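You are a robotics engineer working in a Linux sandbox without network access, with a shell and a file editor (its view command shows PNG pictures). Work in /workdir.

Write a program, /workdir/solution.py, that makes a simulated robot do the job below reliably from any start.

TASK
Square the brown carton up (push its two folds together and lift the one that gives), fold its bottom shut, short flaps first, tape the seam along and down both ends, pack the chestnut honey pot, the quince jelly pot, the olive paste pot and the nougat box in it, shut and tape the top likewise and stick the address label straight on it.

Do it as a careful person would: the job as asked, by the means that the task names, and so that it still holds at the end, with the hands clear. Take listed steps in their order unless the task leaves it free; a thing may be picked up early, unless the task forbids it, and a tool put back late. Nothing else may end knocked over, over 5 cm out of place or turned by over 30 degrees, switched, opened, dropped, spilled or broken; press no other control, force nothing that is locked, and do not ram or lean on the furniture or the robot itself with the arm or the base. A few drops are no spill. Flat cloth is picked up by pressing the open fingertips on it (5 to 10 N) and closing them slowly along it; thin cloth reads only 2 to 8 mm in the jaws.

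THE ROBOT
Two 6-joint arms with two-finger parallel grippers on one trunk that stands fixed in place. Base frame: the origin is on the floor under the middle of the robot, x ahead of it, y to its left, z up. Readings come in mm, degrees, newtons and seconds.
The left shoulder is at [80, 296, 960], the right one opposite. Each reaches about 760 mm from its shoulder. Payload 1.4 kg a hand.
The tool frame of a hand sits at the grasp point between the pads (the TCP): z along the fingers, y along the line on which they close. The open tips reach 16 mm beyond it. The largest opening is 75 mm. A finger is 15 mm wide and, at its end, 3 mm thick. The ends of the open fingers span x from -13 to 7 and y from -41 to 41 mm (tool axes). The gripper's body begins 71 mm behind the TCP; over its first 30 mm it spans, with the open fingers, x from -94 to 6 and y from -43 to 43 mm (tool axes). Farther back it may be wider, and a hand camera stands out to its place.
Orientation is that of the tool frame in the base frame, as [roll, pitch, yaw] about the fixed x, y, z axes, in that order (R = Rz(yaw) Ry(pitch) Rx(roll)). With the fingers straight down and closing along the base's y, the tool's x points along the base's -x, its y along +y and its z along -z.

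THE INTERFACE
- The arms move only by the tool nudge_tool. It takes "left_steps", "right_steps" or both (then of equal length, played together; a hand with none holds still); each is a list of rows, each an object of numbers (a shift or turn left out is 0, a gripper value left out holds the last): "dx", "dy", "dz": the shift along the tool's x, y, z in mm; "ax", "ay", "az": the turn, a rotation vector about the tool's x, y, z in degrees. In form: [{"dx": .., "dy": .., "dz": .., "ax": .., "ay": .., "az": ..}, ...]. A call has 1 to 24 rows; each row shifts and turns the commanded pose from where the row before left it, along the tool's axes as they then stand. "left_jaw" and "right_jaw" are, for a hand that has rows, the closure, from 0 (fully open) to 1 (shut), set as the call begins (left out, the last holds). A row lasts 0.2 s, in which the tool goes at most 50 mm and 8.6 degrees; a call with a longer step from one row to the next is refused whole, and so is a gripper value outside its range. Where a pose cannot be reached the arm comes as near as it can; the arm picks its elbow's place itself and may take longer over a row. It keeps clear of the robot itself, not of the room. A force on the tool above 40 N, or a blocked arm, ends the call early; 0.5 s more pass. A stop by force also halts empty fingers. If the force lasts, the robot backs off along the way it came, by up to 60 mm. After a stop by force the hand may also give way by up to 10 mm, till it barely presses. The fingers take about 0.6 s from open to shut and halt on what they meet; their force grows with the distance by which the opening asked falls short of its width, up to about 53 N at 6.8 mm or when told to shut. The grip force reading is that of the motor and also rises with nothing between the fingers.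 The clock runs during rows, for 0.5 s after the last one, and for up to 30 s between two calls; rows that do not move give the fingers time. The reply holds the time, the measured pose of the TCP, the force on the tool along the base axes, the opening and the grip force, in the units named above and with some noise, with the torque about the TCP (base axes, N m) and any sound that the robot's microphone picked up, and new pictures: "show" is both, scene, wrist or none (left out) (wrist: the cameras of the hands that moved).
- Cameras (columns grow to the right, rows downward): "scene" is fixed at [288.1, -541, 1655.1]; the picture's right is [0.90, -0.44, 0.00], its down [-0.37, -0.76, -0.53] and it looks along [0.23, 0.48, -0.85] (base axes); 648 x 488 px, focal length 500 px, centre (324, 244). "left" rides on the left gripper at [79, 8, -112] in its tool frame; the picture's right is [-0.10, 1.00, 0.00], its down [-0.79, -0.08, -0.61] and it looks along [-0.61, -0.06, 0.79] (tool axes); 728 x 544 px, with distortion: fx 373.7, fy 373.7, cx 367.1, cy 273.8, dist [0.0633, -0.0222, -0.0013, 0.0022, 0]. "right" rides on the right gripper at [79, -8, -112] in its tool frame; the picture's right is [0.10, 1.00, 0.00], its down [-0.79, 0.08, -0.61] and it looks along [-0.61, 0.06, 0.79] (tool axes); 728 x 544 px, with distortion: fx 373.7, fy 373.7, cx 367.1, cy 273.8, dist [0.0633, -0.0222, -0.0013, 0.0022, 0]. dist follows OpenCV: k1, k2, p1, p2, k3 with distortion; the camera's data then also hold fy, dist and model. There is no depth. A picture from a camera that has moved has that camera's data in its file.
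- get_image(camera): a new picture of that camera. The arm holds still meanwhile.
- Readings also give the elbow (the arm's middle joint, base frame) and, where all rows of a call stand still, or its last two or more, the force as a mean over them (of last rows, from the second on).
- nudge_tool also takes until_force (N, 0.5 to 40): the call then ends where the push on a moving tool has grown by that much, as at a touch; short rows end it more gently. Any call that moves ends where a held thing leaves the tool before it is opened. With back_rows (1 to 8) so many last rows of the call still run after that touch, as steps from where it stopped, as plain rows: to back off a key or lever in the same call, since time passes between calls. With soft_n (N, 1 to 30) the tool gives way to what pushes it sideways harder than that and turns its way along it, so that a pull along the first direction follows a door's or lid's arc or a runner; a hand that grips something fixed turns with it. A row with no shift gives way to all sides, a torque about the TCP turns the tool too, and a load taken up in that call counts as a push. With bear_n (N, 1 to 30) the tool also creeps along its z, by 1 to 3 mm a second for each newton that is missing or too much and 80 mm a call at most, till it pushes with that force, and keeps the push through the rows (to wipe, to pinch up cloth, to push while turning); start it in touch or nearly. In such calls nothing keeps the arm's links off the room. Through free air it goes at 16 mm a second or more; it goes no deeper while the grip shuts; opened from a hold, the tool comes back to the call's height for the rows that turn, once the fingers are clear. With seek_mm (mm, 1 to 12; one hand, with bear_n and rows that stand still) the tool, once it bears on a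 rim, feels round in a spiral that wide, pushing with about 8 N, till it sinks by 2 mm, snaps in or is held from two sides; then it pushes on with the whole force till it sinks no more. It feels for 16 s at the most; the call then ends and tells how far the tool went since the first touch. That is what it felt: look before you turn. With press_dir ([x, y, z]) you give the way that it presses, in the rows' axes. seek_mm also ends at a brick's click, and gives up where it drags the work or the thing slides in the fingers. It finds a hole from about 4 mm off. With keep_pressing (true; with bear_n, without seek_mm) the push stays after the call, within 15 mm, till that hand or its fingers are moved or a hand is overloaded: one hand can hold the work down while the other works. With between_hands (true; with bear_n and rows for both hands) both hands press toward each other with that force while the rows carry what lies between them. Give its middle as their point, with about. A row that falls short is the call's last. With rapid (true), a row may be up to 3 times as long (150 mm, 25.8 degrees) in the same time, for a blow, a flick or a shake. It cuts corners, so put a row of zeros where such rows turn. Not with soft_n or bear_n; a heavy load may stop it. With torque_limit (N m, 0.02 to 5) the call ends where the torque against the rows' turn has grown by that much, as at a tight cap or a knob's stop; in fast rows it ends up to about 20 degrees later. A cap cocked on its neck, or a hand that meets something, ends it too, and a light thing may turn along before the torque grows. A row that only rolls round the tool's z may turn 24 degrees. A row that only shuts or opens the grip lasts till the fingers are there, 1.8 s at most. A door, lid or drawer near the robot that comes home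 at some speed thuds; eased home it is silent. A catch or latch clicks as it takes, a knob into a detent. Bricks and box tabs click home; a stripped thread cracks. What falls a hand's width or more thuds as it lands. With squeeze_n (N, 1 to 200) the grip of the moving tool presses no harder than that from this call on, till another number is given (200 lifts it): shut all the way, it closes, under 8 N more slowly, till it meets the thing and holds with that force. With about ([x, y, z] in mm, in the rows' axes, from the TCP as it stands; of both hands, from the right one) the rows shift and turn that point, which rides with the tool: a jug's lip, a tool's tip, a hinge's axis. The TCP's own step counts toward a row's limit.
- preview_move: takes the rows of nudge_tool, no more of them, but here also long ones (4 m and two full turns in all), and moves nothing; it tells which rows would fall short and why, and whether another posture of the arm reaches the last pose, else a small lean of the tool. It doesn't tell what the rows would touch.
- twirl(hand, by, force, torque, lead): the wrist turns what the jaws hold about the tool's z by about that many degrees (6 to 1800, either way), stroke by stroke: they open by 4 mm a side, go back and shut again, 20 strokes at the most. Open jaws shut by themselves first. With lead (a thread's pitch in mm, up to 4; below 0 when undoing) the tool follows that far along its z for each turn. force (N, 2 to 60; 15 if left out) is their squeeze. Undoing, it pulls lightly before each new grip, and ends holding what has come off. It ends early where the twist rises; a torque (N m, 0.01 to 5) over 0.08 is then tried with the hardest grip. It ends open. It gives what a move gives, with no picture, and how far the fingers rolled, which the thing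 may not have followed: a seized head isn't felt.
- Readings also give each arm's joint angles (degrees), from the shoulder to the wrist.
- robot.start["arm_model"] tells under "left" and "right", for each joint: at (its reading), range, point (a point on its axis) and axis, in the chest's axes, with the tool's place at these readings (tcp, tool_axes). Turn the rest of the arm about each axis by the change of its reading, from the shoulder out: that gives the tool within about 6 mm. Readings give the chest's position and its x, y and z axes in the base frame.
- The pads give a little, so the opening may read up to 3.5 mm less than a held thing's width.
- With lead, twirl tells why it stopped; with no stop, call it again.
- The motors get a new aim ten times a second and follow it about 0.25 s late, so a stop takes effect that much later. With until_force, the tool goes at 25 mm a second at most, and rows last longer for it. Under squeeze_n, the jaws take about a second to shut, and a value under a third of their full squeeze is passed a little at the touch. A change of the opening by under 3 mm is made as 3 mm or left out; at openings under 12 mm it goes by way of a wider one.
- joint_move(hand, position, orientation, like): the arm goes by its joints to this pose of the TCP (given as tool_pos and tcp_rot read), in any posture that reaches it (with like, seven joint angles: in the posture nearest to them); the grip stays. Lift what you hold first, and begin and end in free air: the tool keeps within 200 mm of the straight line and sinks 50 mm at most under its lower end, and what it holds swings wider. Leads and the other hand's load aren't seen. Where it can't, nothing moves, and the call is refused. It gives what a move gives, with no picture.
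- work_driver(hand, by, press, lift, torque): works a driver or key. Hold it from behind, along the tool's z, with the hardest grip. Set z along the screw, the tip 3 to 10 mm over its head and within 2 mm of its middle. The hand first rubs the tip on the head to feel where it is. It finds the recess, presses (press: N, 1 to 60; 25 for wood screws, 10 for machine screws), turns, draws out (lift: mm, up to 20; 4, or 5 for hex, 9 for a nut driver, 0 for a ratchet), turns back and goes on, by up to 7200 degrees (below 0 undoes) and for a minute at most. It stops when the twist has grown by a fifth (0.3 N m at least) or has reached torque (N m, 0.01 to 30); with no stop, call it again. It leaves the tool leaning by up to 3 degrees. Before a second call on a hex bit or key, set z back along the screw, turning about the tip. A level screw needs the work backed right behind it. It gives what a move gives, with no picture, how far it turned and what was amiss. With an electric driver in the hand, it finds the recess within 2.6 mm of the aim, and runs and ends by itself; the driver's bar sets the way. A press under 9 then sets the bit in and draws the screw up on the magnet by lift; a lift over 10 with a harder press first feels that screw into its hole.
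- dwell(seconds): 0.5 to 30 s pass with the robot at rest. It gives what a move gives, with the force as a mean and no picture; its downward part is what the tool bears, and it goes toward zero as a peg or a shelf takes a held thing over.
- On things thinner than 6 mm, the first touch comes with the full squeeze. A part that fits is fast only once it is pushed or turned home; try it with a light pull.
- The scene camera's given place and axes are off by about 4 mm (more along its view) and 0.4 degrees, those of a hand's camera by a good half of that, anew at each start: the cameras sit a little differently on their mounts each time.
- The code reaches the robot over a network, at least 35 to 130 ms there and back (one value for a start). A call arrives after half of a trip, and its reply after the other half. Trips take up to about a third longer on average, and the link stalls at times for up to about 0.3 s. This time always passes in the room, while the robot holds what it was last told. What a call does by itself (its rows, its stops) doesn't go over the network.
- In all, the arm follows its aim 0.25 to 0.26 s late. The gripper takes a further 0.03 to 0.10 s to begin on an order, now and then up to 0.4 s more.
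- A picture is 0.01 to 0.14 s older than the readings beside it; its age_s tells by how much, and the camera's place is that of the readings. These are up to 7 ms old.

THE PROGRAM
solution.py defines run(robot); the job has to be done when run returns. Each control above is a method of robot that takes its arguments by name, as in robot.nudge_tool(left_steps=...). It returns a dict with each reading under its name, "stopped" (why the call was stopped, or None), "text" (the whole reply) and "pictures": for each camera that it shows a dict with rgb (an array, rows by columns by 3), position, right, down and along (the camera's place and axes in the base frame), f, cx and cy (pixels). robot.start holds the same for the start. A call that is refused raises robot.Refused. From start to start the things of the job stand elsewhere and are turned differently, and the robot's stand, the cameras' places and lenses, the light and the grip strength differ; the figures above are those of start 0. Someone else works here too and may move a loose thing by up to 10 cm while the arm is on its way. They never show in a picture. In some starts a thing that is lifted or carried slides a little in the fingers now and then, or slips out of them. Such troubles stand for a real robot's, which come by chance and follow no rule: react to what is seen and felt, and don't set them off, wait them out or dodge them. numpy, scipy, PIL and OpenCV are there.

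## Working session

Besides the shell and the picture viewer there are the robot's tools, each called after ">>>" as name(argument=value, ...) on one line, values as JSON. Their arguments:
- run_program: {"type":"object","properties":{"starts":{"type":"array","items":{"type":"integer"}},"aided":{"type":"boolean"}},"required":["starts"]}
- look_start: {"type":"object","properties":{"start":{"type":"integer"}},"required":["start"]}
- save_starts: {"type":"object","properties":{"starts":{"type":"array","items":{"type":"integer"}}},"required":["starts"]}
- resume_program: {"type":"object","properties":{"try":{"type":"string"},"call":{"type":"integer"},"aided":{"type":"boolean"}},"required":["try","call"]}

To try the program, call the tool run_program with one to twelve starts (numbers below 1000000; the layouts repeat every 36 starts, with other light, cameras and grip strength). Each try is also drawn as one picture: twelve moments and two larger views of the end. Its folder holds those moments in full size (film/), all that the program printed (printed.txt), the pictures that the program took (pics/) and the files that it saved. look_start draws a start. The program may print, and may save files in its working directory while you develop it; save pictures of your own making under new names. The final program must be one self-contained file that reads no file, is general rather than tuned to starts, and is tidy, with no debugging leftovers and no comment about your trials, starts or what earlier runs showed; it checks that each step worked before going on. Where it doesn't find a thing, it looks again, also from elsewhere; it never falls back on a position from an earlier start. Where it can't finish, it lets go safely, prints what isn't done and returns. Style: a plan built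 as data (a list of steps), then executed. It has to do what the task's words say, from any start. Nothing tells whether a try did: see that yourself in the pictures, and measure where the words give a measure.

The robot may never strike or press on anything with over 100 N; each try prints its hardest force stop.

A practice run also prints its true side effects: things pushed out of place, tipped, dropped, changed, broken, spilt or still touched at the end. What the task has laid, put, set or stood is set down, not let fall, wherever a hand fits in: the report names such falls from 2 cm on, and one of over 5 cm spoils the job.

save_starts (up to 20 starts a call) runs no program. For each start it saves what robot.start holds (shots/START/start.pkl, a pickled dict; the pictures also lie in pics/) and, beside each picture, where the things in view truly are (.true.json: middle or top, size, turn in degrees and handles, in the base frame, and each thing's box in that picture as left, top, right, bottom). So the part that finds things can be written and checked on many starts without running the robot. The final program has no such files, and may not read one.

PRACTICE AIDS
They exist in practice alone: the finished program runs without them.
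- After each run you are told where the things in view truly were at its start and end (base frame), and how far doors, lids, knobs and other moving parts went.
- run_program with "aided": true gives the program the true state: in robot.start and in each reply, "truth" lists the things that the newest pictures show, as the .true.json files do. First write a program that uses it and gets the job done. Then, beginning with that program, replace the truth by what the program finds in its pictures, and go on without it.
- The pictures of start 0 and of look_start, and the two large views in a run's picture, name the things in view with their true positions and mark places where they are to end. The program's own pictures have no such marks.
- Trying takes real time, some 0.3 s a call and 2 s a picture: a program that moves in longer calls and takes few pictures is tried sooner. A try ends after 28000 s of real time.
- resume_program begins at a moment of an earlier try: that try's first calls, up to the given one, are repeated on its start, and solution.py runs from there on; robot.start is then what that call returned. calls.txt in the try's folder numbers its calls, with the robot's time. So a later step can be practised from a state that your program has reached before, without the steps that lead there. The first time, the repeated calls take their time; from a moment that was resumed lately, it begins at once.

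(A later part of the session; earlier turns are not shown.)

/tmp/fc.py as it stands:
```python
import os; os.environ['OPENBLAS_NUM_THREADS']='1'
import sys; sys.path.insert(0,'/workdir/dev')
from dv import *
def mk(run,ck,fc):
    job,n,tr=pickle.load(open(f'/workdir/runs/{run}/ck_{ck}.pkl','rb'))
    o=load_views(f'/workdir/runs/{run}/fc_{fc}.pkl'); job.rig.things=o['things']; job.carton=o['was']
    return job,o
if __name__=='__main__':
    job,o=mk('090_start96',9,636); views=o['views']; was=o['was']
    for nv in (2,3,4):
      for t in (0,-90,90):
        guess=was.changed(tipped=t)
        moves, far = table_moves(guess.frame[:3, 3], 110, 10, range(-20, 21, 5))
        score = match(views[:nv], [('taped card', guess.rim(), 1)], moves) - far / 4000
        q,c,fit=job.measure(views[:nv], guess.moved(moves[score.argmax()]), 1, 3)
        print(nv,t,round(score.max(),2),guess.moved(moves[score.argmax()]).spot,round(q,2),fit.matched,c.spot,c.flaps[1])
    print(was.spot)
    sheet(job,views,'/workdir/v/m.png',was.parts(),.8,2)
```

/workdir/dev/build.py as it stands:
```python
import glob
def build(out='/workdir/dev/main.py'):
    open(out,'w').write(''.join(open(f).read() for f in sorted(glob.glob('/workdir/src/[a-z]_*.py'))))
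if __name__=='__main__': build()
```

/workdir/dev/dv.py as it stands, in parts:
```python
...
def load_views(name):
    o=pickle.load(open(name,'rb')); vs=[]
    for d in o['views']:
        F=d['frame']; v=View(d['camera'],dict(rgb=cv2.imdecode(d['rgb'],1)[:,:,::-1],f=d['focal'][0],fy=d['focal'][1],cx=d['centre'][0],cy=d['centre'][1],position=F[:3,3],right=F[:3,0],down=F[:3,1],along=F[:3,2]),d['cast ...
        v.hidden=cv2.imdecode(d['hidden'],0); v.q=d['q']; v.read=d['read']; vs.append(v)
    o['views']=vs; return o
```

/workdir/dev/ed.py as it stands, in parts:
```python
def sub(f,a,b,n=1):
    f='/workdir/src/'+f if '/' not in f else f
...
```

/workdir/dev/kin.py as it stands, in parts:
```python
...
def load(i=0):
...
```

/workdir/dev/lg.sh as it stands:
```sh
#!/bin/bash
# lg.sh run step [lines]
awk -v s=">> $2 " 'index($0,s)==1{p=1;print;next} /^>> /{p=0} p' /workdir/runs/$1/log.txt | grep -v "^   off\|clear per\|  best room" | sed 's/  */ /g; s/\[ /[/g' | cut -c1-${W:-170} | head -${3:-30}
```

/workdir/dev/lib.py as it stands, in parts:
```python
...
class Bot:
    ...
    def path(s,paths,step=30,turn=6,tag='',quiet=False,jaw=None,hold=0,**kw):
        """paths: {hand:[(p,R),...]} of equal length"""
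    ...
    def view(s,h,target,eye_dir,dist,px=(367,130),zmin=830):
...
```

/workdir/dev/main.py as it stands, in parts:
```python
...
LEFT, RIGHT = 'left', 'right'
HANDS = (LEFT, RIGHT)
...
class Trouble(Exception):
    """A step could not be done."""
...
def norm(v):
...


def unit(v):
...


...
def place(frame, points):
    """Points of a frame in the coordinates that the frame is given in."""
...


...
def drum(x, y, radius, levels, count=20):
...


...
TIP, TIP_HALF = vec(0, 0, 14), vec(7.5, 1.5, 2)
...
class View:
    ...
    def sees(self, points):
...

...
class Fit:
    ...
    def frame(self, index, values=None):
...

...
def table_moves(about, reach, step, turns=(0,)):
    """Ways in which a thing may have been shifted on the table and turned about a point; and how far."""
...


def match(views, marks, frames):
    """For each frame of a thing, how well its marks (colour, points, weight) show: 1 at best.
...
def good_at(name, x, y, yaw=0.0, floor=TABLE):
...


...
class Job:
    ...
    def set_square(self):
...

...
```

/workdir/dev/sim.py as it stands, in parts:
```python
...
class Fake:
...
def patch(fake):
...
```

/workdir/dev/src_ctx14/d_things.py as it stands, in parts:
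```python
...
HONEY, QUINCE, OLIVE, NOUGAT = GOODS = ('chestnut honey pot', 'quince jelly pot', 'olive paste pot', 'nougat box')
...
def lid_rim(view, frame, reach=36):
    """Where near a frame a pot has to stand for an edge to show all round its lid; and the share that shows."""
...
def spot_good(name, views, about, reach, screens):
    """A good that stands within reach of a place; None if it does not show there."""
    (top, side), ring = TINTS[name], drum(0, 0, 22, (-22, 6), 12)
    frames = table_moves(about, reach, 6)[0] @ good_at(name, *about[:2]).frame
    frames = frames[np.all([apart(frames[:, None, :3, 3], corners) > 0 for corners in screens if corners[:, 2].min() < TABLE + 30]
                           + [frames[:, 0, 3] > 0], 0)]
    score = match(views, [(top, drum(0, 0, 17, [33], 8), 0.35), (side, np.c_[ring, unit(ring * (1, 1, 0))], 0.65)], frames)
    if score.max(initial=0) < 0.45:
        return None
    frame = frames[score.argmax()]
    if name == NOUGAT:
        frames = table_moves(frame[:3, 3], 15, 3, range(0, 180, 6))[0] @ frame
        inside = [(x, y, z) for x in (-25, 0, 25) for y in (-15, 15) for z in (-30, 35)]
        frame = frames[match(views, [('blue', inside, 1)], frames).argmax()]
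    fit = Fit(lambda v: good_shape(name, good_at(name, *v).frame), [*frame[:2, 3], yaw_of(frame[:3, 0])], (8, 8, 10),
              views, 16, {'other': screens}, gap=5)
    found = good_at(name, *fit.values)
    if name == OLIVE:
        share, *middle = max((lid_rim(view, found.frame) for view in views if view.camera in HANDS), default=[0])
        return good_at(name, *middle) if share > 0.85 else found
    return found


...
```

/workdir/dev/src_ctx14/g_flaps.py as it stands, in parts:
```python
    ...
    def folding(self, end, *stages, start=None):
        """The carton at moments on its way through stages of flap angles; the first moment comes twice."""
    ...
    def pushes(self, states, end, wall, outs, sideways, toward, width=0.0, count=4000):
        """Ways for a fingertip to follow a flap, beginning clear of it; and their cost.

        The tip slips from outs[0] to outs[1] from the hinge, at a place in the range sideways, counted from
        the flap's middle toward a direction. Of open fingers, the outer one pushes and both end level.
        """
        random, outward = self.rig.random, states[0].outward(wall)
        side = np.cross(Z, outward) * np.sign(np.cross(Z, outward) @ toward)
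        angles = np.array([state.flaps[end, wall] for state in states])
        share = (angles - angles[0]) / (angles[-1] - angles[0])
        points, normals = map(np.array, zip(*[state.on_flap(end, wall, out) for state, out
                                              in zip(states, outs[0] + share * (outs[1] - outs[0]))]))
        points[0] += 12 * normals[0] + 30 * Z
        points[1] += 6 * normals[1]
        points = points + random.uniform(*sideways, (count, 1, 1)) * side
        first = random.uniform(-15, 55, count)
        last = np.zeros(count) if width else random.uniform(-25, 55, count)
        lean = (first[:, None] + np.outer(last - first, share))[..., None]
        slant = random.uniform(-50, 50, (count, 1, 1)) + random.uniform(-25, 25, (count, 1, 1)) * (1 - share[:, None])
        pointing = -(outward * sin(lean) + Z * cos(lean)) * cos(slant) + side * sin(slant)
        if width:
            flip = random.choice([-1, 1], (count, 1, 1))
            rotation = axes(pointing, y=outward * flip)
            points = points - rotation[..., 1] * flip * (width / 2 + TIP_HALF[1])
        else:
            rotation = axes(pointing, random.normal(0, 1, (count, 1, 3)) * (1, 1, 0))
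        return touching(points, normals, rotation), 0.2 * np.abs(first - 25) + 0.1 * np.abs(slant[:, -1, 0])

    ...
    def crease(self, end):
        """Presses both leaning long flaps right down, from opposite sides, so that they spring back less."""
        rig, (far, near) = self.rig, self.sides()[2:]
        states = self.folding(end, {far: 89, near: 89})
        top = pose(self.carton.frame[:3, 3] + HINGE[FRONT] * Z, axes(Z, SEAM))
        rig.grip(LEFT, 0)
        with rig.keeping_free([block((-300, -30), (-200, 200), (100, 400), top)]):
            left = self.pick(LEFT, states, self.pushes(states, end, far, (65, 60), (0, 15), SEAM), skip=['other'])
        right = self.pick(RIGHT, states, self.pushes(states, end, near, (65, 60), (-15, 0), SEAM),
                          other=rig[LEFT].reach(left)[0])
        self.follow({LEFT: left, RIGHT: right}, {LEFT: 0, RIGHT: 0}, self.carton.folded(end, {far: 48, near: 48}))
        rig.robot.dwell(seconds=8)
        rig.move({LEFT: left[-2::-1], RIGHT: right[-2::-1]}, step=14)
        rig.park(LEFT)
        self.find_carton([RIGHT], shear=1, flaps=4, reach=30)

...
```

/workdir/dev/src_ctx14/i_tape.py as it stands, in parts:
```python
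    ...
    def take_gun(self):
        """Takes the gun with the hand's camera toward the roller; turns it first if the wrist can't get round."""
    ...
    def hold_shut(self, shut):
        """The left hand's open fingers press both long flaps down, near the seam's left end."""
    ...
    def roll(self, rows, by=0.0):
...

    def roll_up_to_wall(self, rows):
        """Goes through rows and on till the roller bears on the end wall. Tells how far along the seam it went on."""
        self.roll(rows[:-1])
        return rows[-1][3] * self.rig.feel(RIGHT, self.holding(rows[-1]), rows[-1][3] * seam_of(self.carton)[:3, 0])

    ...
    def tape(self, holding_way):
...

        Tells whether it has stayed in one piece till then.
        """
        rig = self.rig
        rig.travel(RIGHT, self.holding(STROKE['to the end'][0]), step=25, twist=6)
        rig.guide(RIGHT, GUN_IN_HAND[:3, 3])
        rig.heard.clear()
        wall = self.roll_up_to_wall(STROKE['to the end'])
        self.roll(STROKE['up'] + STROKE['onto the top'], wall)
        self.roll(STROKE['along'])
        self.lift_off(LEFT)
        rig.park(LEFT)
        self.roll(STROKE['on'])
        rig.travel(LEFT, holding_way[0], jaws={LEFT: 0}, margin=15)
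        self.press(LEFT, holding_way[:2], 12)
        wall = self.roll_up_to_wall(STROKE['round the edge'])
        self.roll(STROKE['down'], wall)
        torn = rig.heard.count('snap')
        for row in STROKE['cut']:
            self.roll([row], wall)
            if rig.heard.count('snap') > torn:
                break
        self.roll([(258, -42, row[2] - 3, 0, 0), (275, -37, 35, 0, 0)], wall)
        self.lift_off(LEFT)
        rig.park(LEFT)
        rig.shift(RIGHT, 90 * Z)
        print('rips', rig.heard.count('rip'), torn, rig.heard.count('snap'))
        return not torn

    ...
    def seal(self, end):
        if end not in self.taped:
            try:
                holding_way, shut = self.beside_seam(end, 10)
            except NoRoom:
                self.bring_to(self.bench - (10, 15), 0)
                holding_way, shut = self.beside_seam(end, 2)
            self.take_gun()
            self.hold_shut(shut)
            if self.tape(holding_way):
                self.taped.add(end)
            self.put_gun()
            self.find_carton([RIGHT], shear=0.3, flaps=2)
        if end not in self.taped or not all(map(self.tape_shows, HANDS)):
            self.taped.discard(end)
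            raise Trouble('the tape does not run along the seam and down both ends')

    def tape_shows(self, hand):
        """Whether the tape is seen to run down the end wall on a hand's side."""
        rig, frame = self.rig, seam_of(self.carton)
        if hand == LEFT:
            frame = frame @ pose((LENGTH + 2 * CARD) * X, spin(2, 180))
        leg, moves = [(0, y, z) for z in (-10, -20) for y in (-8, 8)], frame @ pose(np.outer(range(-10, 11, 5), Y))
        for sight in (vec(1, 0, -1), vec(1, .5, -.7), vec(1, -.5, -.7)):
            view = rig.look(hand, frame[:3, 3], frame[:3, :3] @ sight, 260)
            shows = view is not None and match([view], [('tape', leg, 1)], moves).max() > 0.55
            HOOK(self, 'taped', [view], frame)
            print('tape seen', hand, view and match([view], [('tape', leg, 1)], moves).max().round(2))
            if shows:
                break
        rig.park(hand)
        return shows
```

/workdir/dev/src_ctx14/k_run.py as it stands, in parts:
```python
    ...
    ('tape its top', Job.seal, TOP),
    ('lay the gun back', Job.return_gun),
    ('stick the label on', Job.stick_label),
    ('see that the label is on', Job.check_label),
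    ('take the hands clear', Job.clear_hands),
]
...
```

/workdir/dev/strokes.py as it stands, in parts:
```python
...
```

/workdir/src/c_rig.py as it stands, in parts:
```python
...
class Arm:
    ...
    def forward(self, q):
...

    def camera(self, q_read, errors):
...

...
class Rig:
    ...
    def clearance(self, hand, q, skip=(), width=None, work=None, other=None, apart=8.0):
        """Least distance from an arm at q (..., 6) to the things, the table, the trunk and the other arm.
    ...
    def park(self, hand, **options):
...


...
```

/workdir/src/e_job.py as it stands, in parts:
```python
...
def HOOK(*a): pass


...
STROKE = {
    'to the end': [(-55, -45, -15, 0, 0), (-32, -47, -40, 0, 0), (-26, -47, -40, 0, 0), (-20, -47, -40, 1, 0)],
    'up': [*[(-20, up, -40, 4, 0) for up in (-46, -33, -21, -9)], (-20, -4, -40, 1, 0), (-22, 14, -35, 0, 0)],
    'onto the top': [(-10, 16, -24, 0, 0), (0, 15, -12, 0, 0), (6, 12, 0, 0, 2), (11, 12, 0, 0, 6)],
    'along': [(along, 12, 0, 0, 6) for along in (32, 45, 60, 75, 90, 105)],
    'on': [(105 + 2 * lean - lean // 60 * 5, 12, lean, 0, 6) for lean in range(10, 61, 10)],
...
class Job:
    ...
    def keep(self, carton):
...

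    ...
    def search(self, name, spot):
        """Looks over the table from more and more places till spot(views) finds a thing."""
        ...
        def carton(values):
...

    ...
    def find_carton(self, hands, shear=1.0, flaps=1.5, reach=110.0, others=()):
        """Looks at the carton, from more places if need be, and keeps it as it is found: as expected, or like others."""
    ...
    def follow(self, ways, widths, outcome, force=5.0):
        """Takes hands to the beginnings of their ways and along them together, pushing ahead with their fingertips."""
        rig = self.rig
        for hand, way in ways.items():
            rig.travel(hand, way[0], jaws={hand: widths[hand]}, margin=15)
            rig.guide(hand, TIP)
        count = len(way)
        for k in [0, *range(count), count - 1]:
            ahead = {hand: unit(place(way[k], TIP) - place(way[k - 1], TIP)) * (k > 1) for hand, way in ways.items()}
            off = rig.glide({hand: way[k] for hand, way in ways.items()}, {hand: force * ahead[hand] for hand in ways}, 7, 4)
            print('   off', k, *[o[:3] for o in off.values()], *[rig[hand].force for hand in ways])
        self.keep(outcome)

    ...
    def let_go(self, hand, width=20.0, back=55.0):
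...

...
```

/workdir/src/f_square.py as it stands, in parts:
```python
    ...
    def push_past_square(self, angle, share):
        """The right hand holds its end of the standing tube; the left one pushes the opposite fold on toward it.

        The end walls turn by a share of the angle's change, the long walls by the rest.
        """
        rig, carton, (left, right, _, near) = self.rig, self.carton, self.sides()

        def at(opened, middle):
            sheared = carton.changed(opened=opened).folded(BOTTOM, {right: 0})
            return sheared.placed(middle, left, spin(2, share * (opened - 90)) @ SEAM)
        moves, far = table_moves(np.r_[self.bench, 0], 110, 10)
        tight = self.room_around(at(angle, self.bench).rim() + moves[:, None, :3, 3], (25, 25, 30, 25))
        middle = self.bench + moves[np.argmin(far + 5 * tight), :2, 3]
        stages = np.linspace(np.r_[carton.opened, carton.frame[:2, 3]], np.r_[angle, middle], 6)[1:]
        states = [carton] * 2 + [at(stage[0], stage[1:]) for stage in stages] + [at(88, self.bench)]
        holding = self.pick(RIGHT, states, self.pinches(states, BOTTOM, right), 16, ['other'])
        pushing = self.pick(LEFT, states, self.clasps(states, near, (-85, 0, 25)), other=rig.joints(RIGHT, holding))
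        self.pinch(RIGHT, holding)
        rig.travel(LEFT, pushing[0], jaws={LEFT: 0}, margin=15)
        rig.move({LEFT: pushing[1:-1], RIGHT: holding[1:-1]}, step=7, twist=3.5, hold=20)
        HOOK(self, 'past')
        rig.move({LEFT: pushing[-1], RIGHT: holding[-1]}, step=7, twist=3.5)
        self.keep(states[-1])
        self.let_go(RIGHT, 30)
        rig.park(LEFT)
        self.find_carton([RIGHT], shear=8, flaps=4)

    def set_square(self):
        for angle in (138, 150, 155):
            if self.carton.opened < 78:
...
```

```bash
cd /workdir; cat > /tmp/t6.py <<'E'
exec(open('/tmp/fc.py').read().split("if __name__")[0])
import glob,re
ring=drum(0, 0, 22, (-22, 6), 12); marks=[('olive', np.c_[ring, unit(ring * (1, 1, 0))], 1)]
for run in sorted(glob.glob('/workdir/runs/08[6-9]*')+glob.glob('/workdir/runs/090*')):
    fs=sorted(int(re.search(r'fc_(\d+)',p)[1]) for p in glob.glob(f'{run}/fc_*.pkl'))[:5]; out=[]
    for f in fs:
        o=load_views(f'{run}/fc_{f}.pkl')
        if OLIVE not in o['things'] or OLIVE not in o['truth'] or o['was'].tipped<0: continue
        c=o['truth'][OLIVE]['centre']; F=good_at(OLIVE,c[0]-3,c[1]-3).frame; fr=table_moves(F[:3,3],12,6)[0]@F
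        for v in o['views']:
            if v.sees(place(F,ring)).all(): out.append(v.camera[0]+f'{match([v],marks,fr).max()*100:.0f}')
    print(run[-12:],*out)
E
python /tmp/t6.py
```

```text
/086_start30 s81 l78 l79 s81
s/087_start3
/088_start37
/088_start39 s49 r74 s48 r72 s50
/088_start46 s32 s32 s33 r47 s30 s30 r47
/088_start49 s12 s12 s12 l61
/088_start53
/088_start56 s81 s21 r76 r66 s12 r81
/088_start60 s68 s69 s66 s65
/088_start66 s79 s81 s77 s79 l78
/089_start56
090_start102 s81
090_start107 s25 r63
/090_start73 s81 s80 s81 s81 s81
/090_start75 s58 s57 s59
/090_start78 r73 s12
/090_start85 s12 s12 s21 l46
/090_start91 s77 s81 s12 s12 r38 r11
/090_start96 s46 r51 s46 s46
```

```bash
cd /workdir; cat > /tmp/e.py <<'E'
import sys; sys.path.insert(0,'/workdir/dev')
from ed import *
sub('d_things.py','''    score = match(views, [(top, drum(0, 0, 17, [33], 8), 0.35), (side, np.c_[ring, unit(ring * (1, 1, 0))], 0.65)], frames)
''','''    wall = np.c_[ring, unit(ring * (1, 1, 0))]
    score = match(views, [(top, drum(0, 0, 17, [33], 8), 0.35), (side, wall, 0.65)], frames)
''')
sub('d_things.py','''    if name == OLIVE:
        share, *middle = max((lid_rim(view, found.frame) for view in views if view.camera in HANDS), default=[0])
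        return good_at(name, *middle) if share > 0.85 else found
    return found
''','''    if top != 'table':
        return found
    share, *middle = max((lid_rim(view, found.frame) for view in views if view.camera in HANDS), default=[0])
    if share > 0.85:
        return good_at(name, *middle)
    return found if match(views, [(side, wall, 1)], found.frame[None])[0] > 0.43 else None
''')
E
python /tmp/e.py; python dev/build.py; python dev/strokes.py 090; W=120 dev/lg.sh 090_start107 21 100 | grep -v "^left\|^right" | sed 's/ row //' | awk '{printf "%s ;  ", $0; if(NR%3==0) print ""}'
```

```text
090_102 9 rips 16 0 1 first: -20 -46 -40 feel ['7.2', '13.7'] Fx -2 6 -7 2 -5 -4 -5 -1 z -53 -51 -48 Fz -6 -2 1 5 5 4 5
090_102 21 rips 17 0 1 first: -20 -46 -40 feel ['7.', '10.8'] Fx 4 4 -5 0 -4 -4 -4 -2 z -53 -50 -48 Fz -4 -4 -1 5 3 2 4
090_107 9 rips 14 0 1 first: -20 -33 -40 feel ['10.3', '13.3'] Fx 0 5 -5 1 -4 -4 -5 -4 z -51 -48 -45 Fz -3 -2 0 6 5 4 3
090_107 21 rips 3 0 1 first: 246 -9 70 feel ['10.9', '11.5'] Fx 0 4 -5 1 -7 -5 -3 0 z -51 -49 -45 Fz -4 -4 -1 4 2 2 2
090_107 21 rips 0 0 0 first: - feel ['-0.6', '16.4'] Fx 3 4 -4 0 -7 -4 -6 -5 z -53 -49 -44 Fz -5 -5 -1 4 1 2 2
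090_73 9 rips 16 0 1 first: -20 -46 -40 feel ['7.7', '6.9'] Fx -1 -1 -5 0 -4 -3 -4 -2 z -50 -50 -44 Fz -4 -2 0 7 5 6 4
090_73 21 rips 19 0 2 first: -20 -46 -40 feel ['6.3', '10.6'] Fx 2 4 -4 0 -4 -4 -4 -5 z -53 -50 -44 Fz -4 -4 -2 6 3 4 2
090_75 9 rips 15 0 1 first: -20 -46 -40 feel ['8.4', '10.'] Fx 2 4 -4 -1 -4 -4 -4 0 z -54 -48 -47 Fz -4 -3 3 5 6 6 4
090_75 21 rips 20 0 4 first: -20 -46 -40 feel ['10.1', '11.7'] Fx 0 5 -4 -1 -5 -4 -4 -1 z -52 -50 -46 Fz -5 -6 -3 4 3 1 1
090_78 9 rips 15 0 1 first: -20 -46 -40 feel ['8.8', '9.8'] Fx -1 2 -5 0 -6 -5 -4 -2 z -52 -51 -46 Fz -2 -3 1 7 6 3 3
090_78 21 rips 17 0 2 first: -20 -46 -40 feel ['8.5', '7.5'] Fx 2 4 -3 -4 -7 -4 -5 -4 z -53 -51 -46 Fz -5 -4 2 5 4 0 2
090_85 9 rips 16 0 1 first: -20 -33 -40 feel ['12.4', '7.5'] Fx -2 4 -4 1 -4 -4 -6 -2 z -52 -48 -47 Fz -4 -2 0 5 6 4 4
090_85 21 rips 17 0 1 first: -20 -33 -40 feel ['9.2', '8.3'] Fx -2 4 -4 0 -5 -5 -5 -2 z -52 -49 -46 Fz -5 -5 -2 0 4 2 2
090_96 9 rips 14 1 2 first: -20 -46 -40 feel ['9.3', '8.2'] Fx 0 5 -5 1 -3 -5 -5 -6 z -53 -51 -46 Fz -3 -2 0 6 5 4 4
090_96 9 rips 17 0 1 first: -20 -46 -40 feel ['-3.8', '16.3'] Fx 2 5 -5 1 -5 -4 -5 -1 z -52 -50 -42 Fz -2 -2 2 6 4 4 4
>> 21 tape its top 2724s ;   grasp [-1.2 -0.7 0.3 0.1 0.2 0. ] 21.8 ;  -55 -45 -15 | -59 -3 -43 | F 0 0 -7 | L 5 0 20 | 0 ;  
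-32 -47 -40 | -43 -3 -51 | F 4 3 -2 | L 4 1 20 | 0 ;  -26 -47 -40 | -25 0 -49 | F -5 -4 -6 | L 4 1 22 | 0 ;   feel [7.1 9.5 10. 10.2 10.9] -6.40034558168595 ;  
-20 -46 -40 | -8 -1 -45 | F 1 3 -2 | L 4 1 21 | 0 ;  -20 -33 -40 | -8 1 -35 | F -7 -4 -7 | L 4 1 21 | 0 ;  -20 -21 -40 | -8 2 -24 | F -5 -1 -8 | L 5 1 21 | 0 ;  
-20 -9 -40 | -8 1 -11 | F -3 -1 -7 | L 4 1 21 | 0 ;  -20 -4 -40 | -10 0 -2 | F 0 -1 -6 | L 5 0 20 | 0 ;  -22 14 -35 | -7 4 17 | F -4 -3 -6 | L 3 1 19 | 0 ;  
-10 16 -24 | 5 2 19 | F -5 -4 -4 | L 4 1 20 | 0 ;  0 15 -12 | 17 2 18 | F -3 -4 -4 | L 4 1 21 | 0 ;  6 12 0 | 22 0 12 | F -2 -3 -1 | L 4 1 19 | 0 ;  
11 12 0 | 22 -2 10 | F -3 -2 4 | L 4 1 19 | 0 ;  32 12 0 | 26 -2 11 | F -4 -3 2 | L 5 1 21 | 0 ;  45 12 0 | 40 -1 11 | F -3 -3 2 | L 4 2 21 | 0 ;  
60 12 0 | 60 2 11 | F -3 -3 2 | L 4 1 20 | 0 ;  75 12 0 | 76 0 11 | F -3 -3 3 | L 4 1 20 | 0 ;  90 12 0 | 90 -1 11 | F -2 -4 1 | L 5 2 21 | 0 ;  
105 12 0 | 106 0 11 | F -2 -2 1 | L 4 1 21 | 0 ;  125 12 10 | 132 -2 11 | F -2 -3 3 | L -1 -2 1 | 0 ;  145 12 20 | 150 -1 11 | F -2 3 3 | L 0 -3 2 | 0 ;  
165 12 30 | 171 -2 11 | F -2 4 3 | L 0 -1 1 | 0 ;  185 12 40 | 188 -2 11 | F -3 3 2 | L 0 -2 0 | 0 ;  205 12 50 | 210 -3 11 | F -3 2 4 | L 1 -2 1 | 0 ;  
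220 12 60 | 221 -1 11 | F -3 2 5 | L -1 -2 2 | 0 ;  224 12 62 | 230 -3 10 | F -2 3 -2 | L 2 0 20 | 0 ;  246 14 70 | 248 -1 13 | F -1 0 -3 | L 3 1 20 | 0 ;  
248 -2 70 | 247 0 -1 | F -3 3 -2 | L 2 0 20 | 0 ;   feel [4.9 9.8 10.2 10.8 11. 11.5] -3.980608034712671 ;  246 -9 70 | 234 5 -11 | F 2 0 -3 | L 2 0 19 | 1 ;  
246 -21 70 | 234 4 -18 | F 4 1 -1 | L 3 1 20 | 1 ;  246 -33 70 | 233 3 -31 | F 4 2 -1 | L 2 -1 18 | 2 ;  246 -45 70 | 233 1 -44 | F 6 0 -2 | L 2 1 20 | 2 ;  
246 -45 60 | 233 -1 -49 | F 6 -2 -6 | L 2 1 21 | 2 ;  246 -45 52 | 233 0 -47 | F 7 -3 -6 | L 3 0 19 | 2 ;  246 -45 44 | 232 2 -46 | F 7 -3 -5 | L 2 1 20 | 3 ;  
 #847 heard: snap ;  246 -45 36 | 235 1 -44 | F 8 -2 -4 | L 3 0 20 | 3s ;  258 -42 33 | 239 4 -41 | F 0 0 -7 | L 2 1 19 | 3s ;  
275 -37 35 | 263 3 -37 | F -3 4 -3 | L 2 0 20 | 3s ;  rips 3 0 1 ;   #868 v4 fit [483.5 -116.6 -157.6] o88 B[90 90 90 90] T[90 90 90 90] q0.74/263 ;  
tape seen left 0.92 ;  tape seen right 0.5 ;  tape seen right 0.44 ;  
tape seen right 0.44 ;  RETRY the tape does not run along the seam and down both ends ;   #891 v5 fit [483.7 -115.9 -157.7] o88 B[90 90 90 90] T[90 90 90 90] q0.78/349 ;  
 WHY left reach 1359 of 5000 per pt [1360 1530 1530 1530] ;   gaps [3.5 -9. 4.2 4.2] z [15.3 -54.8 -82.3] [15.3 -54.8 -82.3] [(-9, 'other', [1, 2, 10]), (4, 'free', 0, 'pt', 0, 'bal ;   #912 v2 fit [443.4 -124.9 -151.9] o88 B[90 90 90 90] T[90 90 90 90] q0.93/115 ;  
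 grasp [-0.3 2.1 -0.3 0.4 0. 0.3] 21.8 ;  -55 -45 -15 | -56 -2 -45 | F 3 4 -4 | L 7 3 24 | 0 ;  -32 -47 -40 | -41 -3 -53 | F 4 3 -3 | L 7 3 25 | 0 ;  
-26 -47 -40 | -28 -1 -49 | F -4 -2 -6 | L 7 4 24 | 0 ;   feel [-1.1 -0.7 -0.6] -5.8621962929337865 ;  -20 -46 -40 | -20 3 -44 | F 0 1 -2 | L 8 4 25 | 0 ;  
-20 -33 -40 | -19 2 -35 | F -7 -3 -8 | L 8 4 26 | 0 ;  -20 -21 -40 | -19 2 -22 | F -4 -1 -8 | L 7 4 25 | 0 ;  -20 -9 -40 | -19 1 -7 | F -6 -2 -7 | L 8 3 24 | 0 ;  
-20 -4 -40 | -22 0 -5 | F -5 -3 -6 | L 7 4 25 | 0 ;  -22 14 -35 | -17 1 19 | F -5 -3 -6 | L 8 3 25 | 0 ;  -10 16 -24 | -3 3 17 | F -4 -2 -5 | L 8 4 25 | 0 ;  
0 15 -12 | 5 0 18 | F -3 -3 -5 | L 7 3 26 | 0 ;  6 12 0 | 10 -2 14 | F -3 -3 -1 | L 7 3 24 | 0 ;  11 12 0 | 11 -1 12 | F -2 -1 4 | L 6 4 25 | 0 ;  
32 12 0 | 24 -2 13 | F -2 -3 1 | L 7 4 26 | 0 ;  45 12 0 | 42 -1 12 | F -2 -1 2 | L 7 4 25 | 0 ;  60 12 0 | 60 1 13 | F -2 -3 2 | L 6 4 25 | 0 ;  
75 12 0 | 75 0 13 | F -2 -3 0 | L 7 4 26 | 0 ;  90 12 0 | 91 -1 12 | F -2 -4 2 | L 7 5 25 | 0 ;  105 12 0 | 106 1 13 | F -2 -2 1 | L 7 4 24 | 0 ;  
125 12 10 | 133 -1 13 | F -1 -4 2 | L 0 -2 1 | 0 ;  145 12 20 | 149 -1 13 | F -2 2 2 | L 0 -3 2 | 0 ;  165 12 30 | 169 -1 13 | F -3 4 1 | L -1 -2 0 | 0 ;  
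185 12 40 | 189 -2 13 | F -3 2 3 | L 0 -1 2 | 0 ;  205 12 50 | 208 -1 13 | F -3 2 3 | L 0 -2 0 | 0 ;  220 12 60 | 235 -7 -1 | F -1 3 -3 | L -2 -1 2 | 0 ;  
224 12 62 | 233 -3 -3 | F -3 3 -3 | L 0 0 20 | 0 ;  246 14 70 | 242 3 10 | F -3 2 -1 | L 1 -3 21 | 0 ;  248 -2 70 | 245 2 -1 | F -3 2 -2 | L 1 -1 21 | 0 ;  
 feel [7.2 12.2 14.9 15.2 15.7 16.3 16.4] -5.955597761378995 ;  246 -9 70 | 229 3 -11 | F 1 2 -2 | L 1 0 20 | 0 ;  246 -21 70 | 229 4 -20 | F 4 1 -2 | L 2 -1 20 | 0 ;  
246 -33 70 | 229 3 -33 | F 5 1 -1 | L 1 -1 20 | 0 ;  246 -45 70 | 228 3 -46 | F 3 3 -1 | L 0 -1 21 | 0 ;  246 -45 60 | 228 -1 -45 | F 8 -1 -6 | L 1 -1 21 | 0 ;  
246 -45 52 | 227 -1 -46 | F 6 -2 -6 | L 1 -1 21 | 0 ;  246 -45 44 | 226 2 -46 | F 8 -2 -6 | L 2 -1 21 | 0 ;  246 -45 36 | 228 0 -46 | F 7 0 -5 | L 1 0 19 | 0 ;  
246 -45 28 | 231 0 -44 | F 9 -2 -3 | L 0 1 17 | 0 ;  246 -45 22 | 234 -2 -43 | F 10 1 -2 | L 1 0 17 | 0 ;  258 -42 19 | 238 1 -40 | F 2 -1 -5 | L 1 -1 19 | 0 ;  
```

```bash
cd /workdir; cat > /tmp/e.py <<'E'
import sys; sys.path.insert(0,'/workdir/dev')
from ed import *
sub('e_job.py',"""    'up': [*[(-20, up, -40, 4, 0) for up in (-46, -33, -21, -9)],""","""    'make it take': [(-20, -46, -40, 5, 0), (-20, -43, -40, 8, 0), (-20, -40, -40, 11, 0), (-20, -36, -40, 14, 0)],
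    'up': [*[(-20, up, -40, 5, 0) for up in (-33, -21, -9)],""")
sub('i_tape.py','''        self.roll(STROKE['up'] + STROKE['onto the top'], wall)
''','''        self.roll_till('rip', STROKE['make it take'], wall, 0)
        self.roll(STROKE['up'], wall)
        if 'rip' not in rig.heard:
            raise Trouble('the tape does not take')
        self.roll(STROKE['onto the top'], wall)
''')
sub('i_tape.py','''        for row in STROKE['cut']:
            self.roll([row], wall)
            if rig.heard.count('snap') > torn:
                break
        self.roll([(258, -42, row[2] - 3, 0, 0),''','''        lean = self.roll_till('snap', STROKE['cut'], wall, torn)[2]
        self.roll([(258, -42, lean - 3, 0, 0),''')
sub('i_tape.py','''    def roll_up_to_wall(''','''    def roll_till(self, sound, rows, by, times):
        """Goes through rows till a sound has been heard more than so many times. Tells the last row."""
        for row in rows:
            self.roll([row], by)
            if self.rig.heard.count(sound) > times:
                break
        return row

    def roll_up_to_wall(''')
sub('i_tape.py','''            self.take_gun()
            self.hold_shut(shut)
''','''            ajar = self.carton
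            self.take_gun()
            self.hold_shut(shut)
''')
sub('i_tape.py','self.find_carton([RIGHT], shear=0.3, flaps=2)','self.find_carton([RIGHT], shear=0.3, flaps=3, others=[ajar] * (end not in self.taped))')
sub('i_tape.py','moves).max() > 0.55','moves).max() > 0.75')
sub('g_flaps.py','        points[1] += 6 * normals[1]\n','        points[1:] += 6 * normals[1:] * (share[1:, None] == 0)\n')
sub('g_flaps.py','''"""Presses both leaning long flaps right down, from opposite sides, so that they spring back less."""''','''"""Presses both long flaps right down, so that they spring back less; an upright one waits for the other."""''')
sub('g_flaps.py','states = self.folding(end, {far: 89, near: 89})','states = self.folding(end, {far: 89} | ({near: 89} if self.carton.flaps[end, near] > 18 else {}), {near: 89})')
sub('e_job.py','''        count = len(way)
        for k in [0, *range(count), count - 1]:
            ahead = {hand: unit(place(way[k], TIP) - place(way[k - 1], TIP)) * (k > 1) for hand, way in ways.items()}
''','''        count, ahead = len(way), dict.fromkeys(ways, 0 * Z)
        for k in [0, *range(count), count - 1]:
            steps = {hand: place(way[k], TIP) - place(way[k - 1], TIP) for hand, way in ways.items()}
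            ahead |= {hand: unit(step) for hand, step in steps.items() if k > 1 and norm(step) > 1}
''')
sub('k_run.py',"""    ('lay the gun back', Job.return_gun),
""","")
sub('k_run.py',"""    ('take the hands""","""    ('lay the gun back', Job.return_gun),
    ('take the hands""")
sub('f_square.py','''        self.keep(states[-1])
        self.let_go(RIGHT, 30)
        rig.park(LEFT)
''','''        self.keep(states[-1])
        HOOK(self, 'back')
        self.let_go(RIGHT, 30)
        HOOK(self, 'letgo')
        rig.park(LEFT)
        HOOK(self, 'parked')
''')
E
python /tmp/e.py; python dev/build.py; dev/auto.sh "('090_start91',4,6)"
```

```text
(no output)
```

>>> resume_program(try="090_start91", call=276, aided=true)

```text
start 91: the program ran to its end; ended at 638 s after 60 calls; force stops 0; side effects: none; picture: runs/091_start91/film.png
truly, at the start (base frame, mm): brown carton middle [398.0, -171.0, 722.0], turned -100.0 degrees; chestnut honey pot middle [221.0, 195.0, 753.0], turned 87.0 degrees; brown carton inside top [354.0, -164.0, 803.0], turned -100.0 degrees; quince jelly pot middle [351.0, 69.0, 753.0], turned 10.0 degrees; olive paste pot middle [232.0, -6.0, 753.0], turned 137.0 degrees; nougat box middle [356.0, 156.0, 755.0], turned -70.0 degrees; address label middle [489.0, 40.0, 795.0], turned -69.0 degrees; brown carton left bottom flap middle [317.0, -127.0, 728.0], turned to 0.0 degrees (shut 90.0, open 0.0); brown carton front bottom flap middle [308.0, -156.0, 722.0], turned to 0.0 degrees (shut 90.0, open 0.0); brown carton left wall middle [403.0, -142.0, 728.0], turned to 2.0 degrees (shut 90.0, open 0.0); brown carton back bottom flap middle [281.0, -314.0, 731.0], turned to 0.0 degrees (shut 90.0, open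 0.0); brown carton back wall middle [371.0, -329.0, 731.0], turned to 178.0 degrees (shut 90.0, open 0.0); brown carton left top flap middle [489.0, -156.0, 728.0], turned to 0.0 degrees (shut 90.0, open 0.0); brown carton front top flap middle [488.0, -187.0, 722.0], turned to 0.0 degrees (shut 90.0, open 0.0); brown carton right bottom flap middle [280.0, -344.0, 725.0], turned to -0.0 degrees (shut 90.0, open 0.0); brown carton right wall middle [366.0, -359.0, 725.0], turned to 2.0 degrees (shut 90.0, open 0.0)
truly, at the end (base frame, mm): brown carton middle [387.0, -110.0, 851.0], turned 76.0 degrees; chestnut honey pot middle [221.0, 195.0, 753.0], turned 87.0 degrees; quince jelly pot middle [436.0, 272.0, 753.0], turned 27.0 degrees; olive paste pot middle [350.0, 326.0, 753.0], turned 132.0 degrees; nougat box middle [356.0, 156.0, 755.0], turned -70.0 degrees; address label middle [491.0, 42.0, 795.0], turned -69.0 degrees; brown carton left bottom flap middle [291.0, -172.0, 939.0], turned to -0.0 degrees (shut 90.0, open 0.0); brown carton left wall middle [291.0, -172.0, 851.0], turned to 69.4 degrees (shut 90.0, open 0.0); brown carton front bottom flap middle [387.0, -110.0, 943.0], turned to 0.1 degrees (shut 90.0, open 0.0); red tape gun middle [379.0, -525.0, 749.0], turned 17.0 degrees; brown carton left top flap middle [291.0, -172.0, 764.0], turned to -0.5 degrees (shut 90.0, open 0.0); brown carton right bottom flap middle [348.0, 45.0, 939.0], turned to -1.3 degrees (shut 90.0, open 0.0); brown carton right wall middle [347.0, 44.0, 851.0], turned to 69.4 degrees (shut 90.0, open 0.0); brown carton back bottom flap middle [242.0, -15.0, 942.0], turned to -14.5 degrees (shut 90.0, open 0.0); brown carton front top flap middle [386.0, -110.0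, 760.0], turned to 0.7 degrees (shut 90.0, open 0.0); brown carton back wall middle [252.0, -18.0, 851.0], turned to 110.6 degrees (shut 90.0, open 0.0)
truly, parts that move: brown carton left bottom flap turns from 90 (shut) to 0 (open) degrees: 0 at the start, -1.4 to 3 on the way, -0 at the end; brown carton front bottom flap turns from 90 (shut) to 0 (open) degrees: 0 at the start, -0.2 to 2.9 on the way, 0.1 at the end; brown carton left wall turns from 90 (shut) to 0 (open) degrees: 2 at the start, 2 to 133.3 on the way, 69.4 at the end; brown carton back bottom flap turns from 90 (shut) to 0 (open) degrees: 0 at the start, -60.5 to 0 on the way, -14.5 at the end; brown carton back wall turns from 90 (shut) to 0 (open) degrees: 178 at the start, 46.7 to 178 on the way, 110.6 at the end; brown carton left top flap turns from 90 (shut) to 0 (open) degrees: 0 at the start, -0.5 to 0 on the way, -0.5 at the end; brown carton front top flap turns from 90 (shut) to 0 (open) degrees: 0 at the start, 0 to 0.9 on the way, 0.7 at the end; brown carton right bottom flap turns from 90 (shut) to 0 (open) degrees: -0 at the start, -13 to 2.4 on the way, -1.3 at the end
('090_start91', 4, 6) 493.4 495.1
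5 push it on till it stays square: Trouble('the left hand has no room at [ 290. -123.  827.]') @attempt 187s cpu50
```

```bash
cd /workdir; W=230 dev/lg.sh 091_start91 5 22; ls runs/091_start91/pics | grep png | head -12 | tr '\n' ' '
```

```text
>> 5 push it on till it stays square 0s
right [14.6 9.2 18.5] [416.3 -240.7 959.5] [21. 1.5 -97.8] [17.9 10.9 -97.8]
left [11.4 4.6 52.2] [253.5 -99.8 838.1] [53.5 18.2 -82.5] [55. 12.9 -82.5]
 grasp [0.2 1. -0.1 0.3 0.1 -0.6] 2.8
 [past] #286 bB-14 fB-0 lB0 rB-1 C[421,-108,854] y96 t91 lw133 bT0 fT0
 [back] #288 bB-14 fB-0 lB0 rB-1 C[471,-116,852] y124 t90 lw88 bT0 lT-0
 [letgo] #291 bB-14 fB-0 lB-0 rB-1 C[471,-116,851] y124 t90 lw88 bT0 fT0
 [parked] #293 bB-14 fB0 lB-0 rB-1 C[387,-110,851] y76 t90 lw69 fT1 lT-0
 #300 v4 fit [309. -86.4 -194.4] o70 B[1 0 -15 -1] T[2 1 2 0] q0.92/283
right [14.3 9.2 18.9] [368.1 -161.9 963. ] [8.7 27.5 -95.7] [24.7 14.9 -95.8]
 WHY left reach 0 of 3000 per pt [256 282 486 337 115 0 0 407]
right [14. 9.2 18.9] [372.4 -145.4 963. ] [8.4 26.5 -96.1] [23.9 14.2 -96.1]
 WHY left reach 0 of 3000 per pt [225 266 493 272 32 0 0 413]
right [14.3 9.2 18.9] [374.3 -138. 963. ] [8.6 27.1 -95.9] [24.1 14.9 -95.9]
 WHY left reach 0 of 3000 per pt [226 272 538 354 164 12 0 413]
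right [14. 9.2 18.9] [372.3 -145.8 963. ] [8.4 26.5 -96.1] [23.7 14.4 -96.1]
 WHY left reach 0 of 3000 per pt [259 283 504 417 231 62 0 420]
right [14. 9.2 18.9] [376.2 -130.8 963. ] [8.5 26.6 -96. ] [23.9 14.3 -96. ]
 WHY left reach 0 of 3000 per pt [227 253 541 402 167 11 0 429]
right [14. 9.2 18.9] [369.1 -158.4 963. ] [8.5 26.7 -96. ] [23.8 14.7 -96. ]
 WHY left reach 0 of 3000 per pt [231 266 488 394 251 109 5 371]
RETRY the left hand has no room at [278. -113. 824.]
318_scene.png 329_scene.png 331_scene.png 334_scene.png 336_scene.png 337_scene.png 339_right.png 341_right.png 343_right.png 348_scene.png 350_left.png 352_right.png 
```

```bash
cd /workdir; python /tmp/m.py 091_start91:334 091_start91:336; sed -n '1,45p' dev/sim.py | cut -c1-220; sed -n '/^def forward/,$p' src/a_geom.py | head -150
```

```text
"""whole plan on an ideal robot with known layouts: planning failures"""
import sys,io,contextlib,multiprocessing as mp
from dv import *
import dv
WORLDS=pickle.load(open('/workdir/dev/worlds.pkl','rb'))
class Blank:
    pass
class Fake:
    Refused=KeyError
    def __init__(s,start): s.start=start; s.n=0; s.rows=0; s.pics=0
    def reply(s):
        r={'stopped':None,'text':s.__dict__.pop('text',''),'t':0}; s.n+=1
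        for h in HANDS:
            r[h+'_tool_pos']=s.T[h][:3,3].tolist(); r[h+'_tcp_rot']=Rotation.from_matrix(s.T[h][:3,:3]).as_euler('xyz',degrees=True).tolist(); r[h+'_width']=s.w[h]; r[h+'_wrist_force']=[0,0,0]; r[h+'_gripper_force']=0
        return r
    def nudge_tool(s,**k):
        s.rows+=max(len(k.get(h+'_steps',[])) for h in HANDS)
        for h in HANDS:
            for r in k.get(h+'_steps',[]):
                d=vec(r['dx'],r['dy'],r['dz']); a=vec(r['ax'],r['ay'],r['az']); assert norm(d)<=50 and norm(a)<=8.6,r
                s.T[h]=s.T[h]@pose(d,turn(a))
            if h+'_jaw' in k:
                s.w[h]=75*(1-k[h+'_jaw'])
                if k[h+'_jaw']==1 and 'squeeze_n' in k:
                    p=s.job.rig[h].goal[:3,3][None]; d={n:min(b.distance(p)[0] for b in bs) for n,bs in s.job.rig.things.items() if bs}; n=min(d,key=d.get)
                    s.w[h]=0.2 if d[n]>8 else {'gun':21.8,'carton':2.9,NOUGAT:38.7,HONEY:51,OLIVE:51,QUINCE:51}.get(n,.2)
        return s.reply()
    def dwell(s,**k): return s.reply()
class F2:
    def __init__(s,shape,guess,*a,**k): s.values=np.array(guess,float); s.quality=1; s.matched=100; s.doubt=s.values*0; s.values[:3]+=RNG[0].normal(0,(7,7,2.5) if len(guess)==12 else (3,3,.7) if len(guess)==3 else 0)*NOI
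NOISE=float(os.environ.get('NOISE',1)); RNG=[None]
def patch(fake):
    dv.Fit=main.Fit=F2; main.GIVE*=0; main.STICK*=0
    main.Rig.feel=lambda *a:7.0; main.swing_flaps=lambda c,*a:c
    main.match=lambda views,marks,frames:np.ones(len(frames))
    def pic(s,c): fake.pics+=1; return Blank()
    main.Rig.picture=pic
    main.spot_gun=lambda *a:fake.job.gun if fake.job.gun is not None else fake.world['gun']
    main.spot_label=lambda *a:fake.world['label']; main.spot_leaflet=lambda *a:fake.world['leaflet']
    main.spot_good=lambda n,*a:fake.job.rig.things[n][0] if n in fake.job.rig.things else good_at(n,*fake.world['goods'][n])
    main.HOOK=lambda *a:None
    main.spot_flat_carton=lambda v:fake.job.carton.spot
    main.table_edge=lambda v,o,*a:-fake.world['front'] if o[0] else fake.world['side']
    if os.path.exists('/workdir/dev/simx.py'): exec(open('/workdir/dev/simx.py').read(),dict(globals(),fake=fake))
def make(s):
def forward(hand, q):
    return chain(hand, q)[0]


def solve(hand, frame):
    """Joint angles for tool frame(s), and the least room in degrees that a joint has left."""
    side, tool = SIDE[hand], frame[..., :3, :3]
    middle = frame[..., :3, 3] - tool @ WRIST_TO_TOOL - shoulder_axis(hand)
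    heading = atan2(middle[..., 1], middle[..., 0])
    local = spin(2, -heading) @ tool
    lean = -np.degrees(np.arcsin(np.clip(local[..., 1, 2], -1, 1)))
    pitch = wrap(atan2(local[..., 0, 2], local[..., 2, 2]) - 135) + 135
    rest = DOWN @ spin(0, lean) @ spin(1, 180 - pitch) @ local
    ahead = norm(middle[..., :2]) - 20 - WRIST_DROP * sin(pitch)
    up = middle[..., 2] - WRIST_DROP * cos(pitch)
    span, fore = np.hypot(ahead, up), norm(FOREARM)
    bend = (span ** 2 - UPPER_ARM ** 2 - fore ** 2) / (2 * UPPER_ARM * fore)
    elbow = np.degrees(np.arccos(np.clip(bend, -1, 1)))
    upper = atan2(ahead, up) - atan2(fore * sin(elbow), UPPER_ARM + fore * cos(elbow))
    elbow = elbow + atan2(FOREARM[2], FOREARM[0])
    q = np.stack([side * heading, upper, elbow, pitch - upper - elbow, 90 + side * lean,
                  side * atan2(rest[..., 1, 0], rest[..., 0, 0])], -1)
    room = np.minimum(q - LIMITS[:, 0], LIMITS[:, 1] - q).min(-1)
    return q, np.minimum(room, (0.975 - bend) * 200)


def sag(q):
    """How far play and give let the links hang below what the motors read."""
    forearm, wrist = q[..., 1] + q[..., 2] - 90, q[..., 1:4].sum(-1) - 180
    fourth = -sin(wrist) * (1.03 + 0.6 * sin(q[..., 4]))
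    third = fourth + 5.04 * cos(forearm) + 1.5 * sin(forearm)
    torques = np.stack([0 * third, third + 8.29 * sin(q[..., 1]), third, fourth, 0.6 * cos(wrist) * cos(q[..., 4]),
                        0 * third], -1)
    return torques * vec(0, .04, .04, .15, .42, 0) + np.tanh(torques / vec(1, 1, 1, .3, .3, 1)) * vec(0, .27, .1, .18, .15, 0)


def rates(hand, q, point):
    """How a point that rides on the tool shifts, and how the tool turns, for a degree of each joint."""
    frames = forward(hand, q + 1e-3 * np.eye(7, 6)) @ pose(point)
    return np.transpose([change_between(frames[6], frame) for frame in frames[:6]]) / 1e-3


def by_tip(point, rotation, tip=TIP):
    """The tool frame that has the fingertips, or another of its points, at this place."""
    return pose(point - (rotation @ np.asarray(tip, float)[..., None])[..., 0], rotation)


def touching(point, normal, rotation, width=0.0):
    """The tool frame whose fingertips just touch a face at this point; the normal points out of the face."""
    stand_off = np.abs((normal[..., None, :] @ rotation)[..., 0, :]) @ (TIP_HALF + width / 2 * Y)
    return by_tip(point + normal * stand_off[..., None], rotation)


def finger_balls(width):
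    """Balls (x, y, z, radius) in the tool frame that cover the fingers."""
    shape = [(4, 1, 12, 4.5), (-4, 1, 12, 4.5), (-2, 2, 0, 8), (-7, 4, -15, 9), (-9, 7, -33, 12), (-27, 5, -33, 9),
             (-10, 12, -55, 14), (-35, 12, -54, 14), (-60, 12, -58, 12), (-81, 12, -63, 11)]
    return np.array([(x, s * (y + width / 2), z, r) for x, y, z, r in shape for s in (-1, 1)])


def body_balls(hand):
    y = -8 * SIDE[hand]
    return np.array([(x, side, -83, 13) for x in (-82, -57, -31, -6) for side in (-32, 0, 32)]
                    + [(-44, 0, z, 30) for z in (-112, -138, -166)] + [(-80, 0, -105, 16), (88, y, -121, 17)]
                    + [(x, y, -126, 8) for x in (0, 18, 36, 54, 70)])


UPPER, LOWER, RIDING = slice(0, 4), slice(4, 11), slice(11, None)


def arm_balls(hand, q, on_tool):
    """Middles (..., n, 3) and radii of balls over the upper arm, the lower arm and what rides on the tool."""
    tool, (shoulder, elbow, knee, joint, middle, motor) = chain(hand, q)
    links = ([shoulder + (elbow - shoulder) * k for k in (0.3, 0.5, 0.75, 1)]
             + [knee + (joint - knee) * k for k in (0.15, 0.4, 0.6, 0.8, 1)] + [(joint + middle) / 2, motor])
    riding = on_tool[:, :3] @ np.swapaxes(tool[..., :3, :3], -1, -2) + tool[..., None, :3, 3]
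    radii = np.r_[[42, 38, 40, 62, 44, 36, 36, 36, 44, 34, 39], on_tool[:, 3]]
    return np.concatenate([np.stack(links, -2), riding], -2), radii
```

View /workdir/v/m.png

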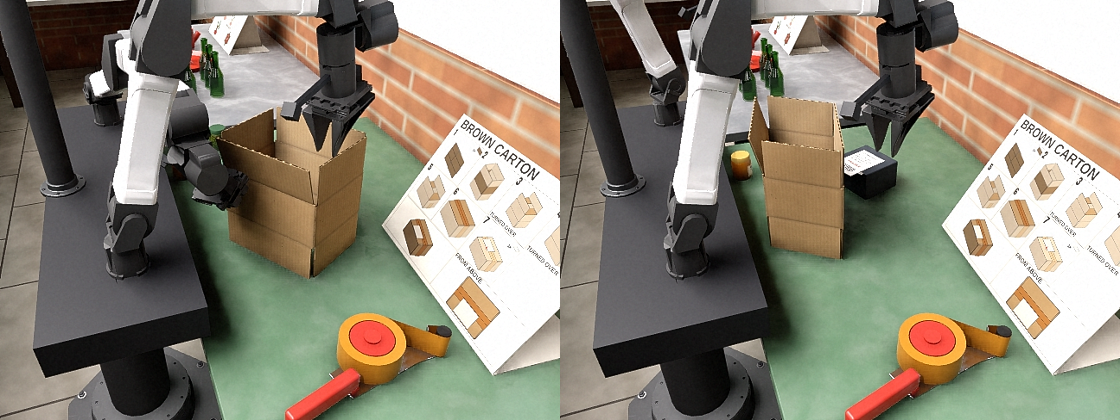

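```bash
cd /workdir; cat > /tmp/t7.py <<'E'
exec(open('/tmp/fc.py').read().split("if __name__")[0])
import sim
job,n,tr=pickle.load(open('/workdir/runs/090_start91/ck_4.pkl','rb')); rig=job.rig
f=sim.Fake({}); f.T={h:rig[h].aim for h in HANDS}; f.w={h:rig[h].width for h in HANDS}; f.job=job; rig.robot=f; sim.patch(f)
for a in rig.arms.values(): a.aim_known=True
Job.find_carton=lambda *a,**k:None
_r=Rig.route
def r(s,hand,goal,margin=22,skip=(),tries=250):
    p=_r(s,hand,goal,margin,skip,tries); a=s[hand]; print(hand,margin,tries,'ends',s.clearance(hand,np.array([a.q_goal,goal])),p is not None and len(p))
    if p and goal is HOME:
        p=[a.q_goal]+p
        for x,y in zip(p,p[1:]):
            L=np.linspace(x,y,25); print(y.round(),a.forward(y)[:3,3].round(),s.clearance(hand,L).round().astype(int))
        p=p[1:]
    return p
Rig.route=r
job.set_square()
E
python /tmp/t7.py 2>&1 | tail -20
```

```text
right [14.6  9.2 18.5] [ 416.3 -240.7  959.5] [ 21.    1.5 -97.8] [ 17.9  10.9 -97.8]
left [11.4  4.6 52.2] [253.5 -99.8 838.1] [ 53.5  18.2 -82.5] [ 55.   12.9 -82.5]
right 15 250 ends [78.1 18.6] 1
   grasp [ 0.  0. -0.  0.  0.  0.] 2.9
left 15 250 ends [60.4  8.3] False
left 5.0 800 ends [60.4  8.3] 2
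left 22.0 250 ends [18.1 60.4] False
left 7.333333333333333 800 ends [18.1 60.4] 2
[ 77.  43.  57.  80. 123.  22.] [227. -86. 945.] [18 20 20 20 19 17 16 15 14 13 13 13 13 14 14 13 12 12 12 12 12 13 14 16 17]
[-25. -15. 110.  72.  90.   0.] [ 250.  387. 1012.] [17 11 10 21 32 46 56 68 83 94 94 94 95 95 95 94 92 90 86 82 77 73 69 65 60]
```

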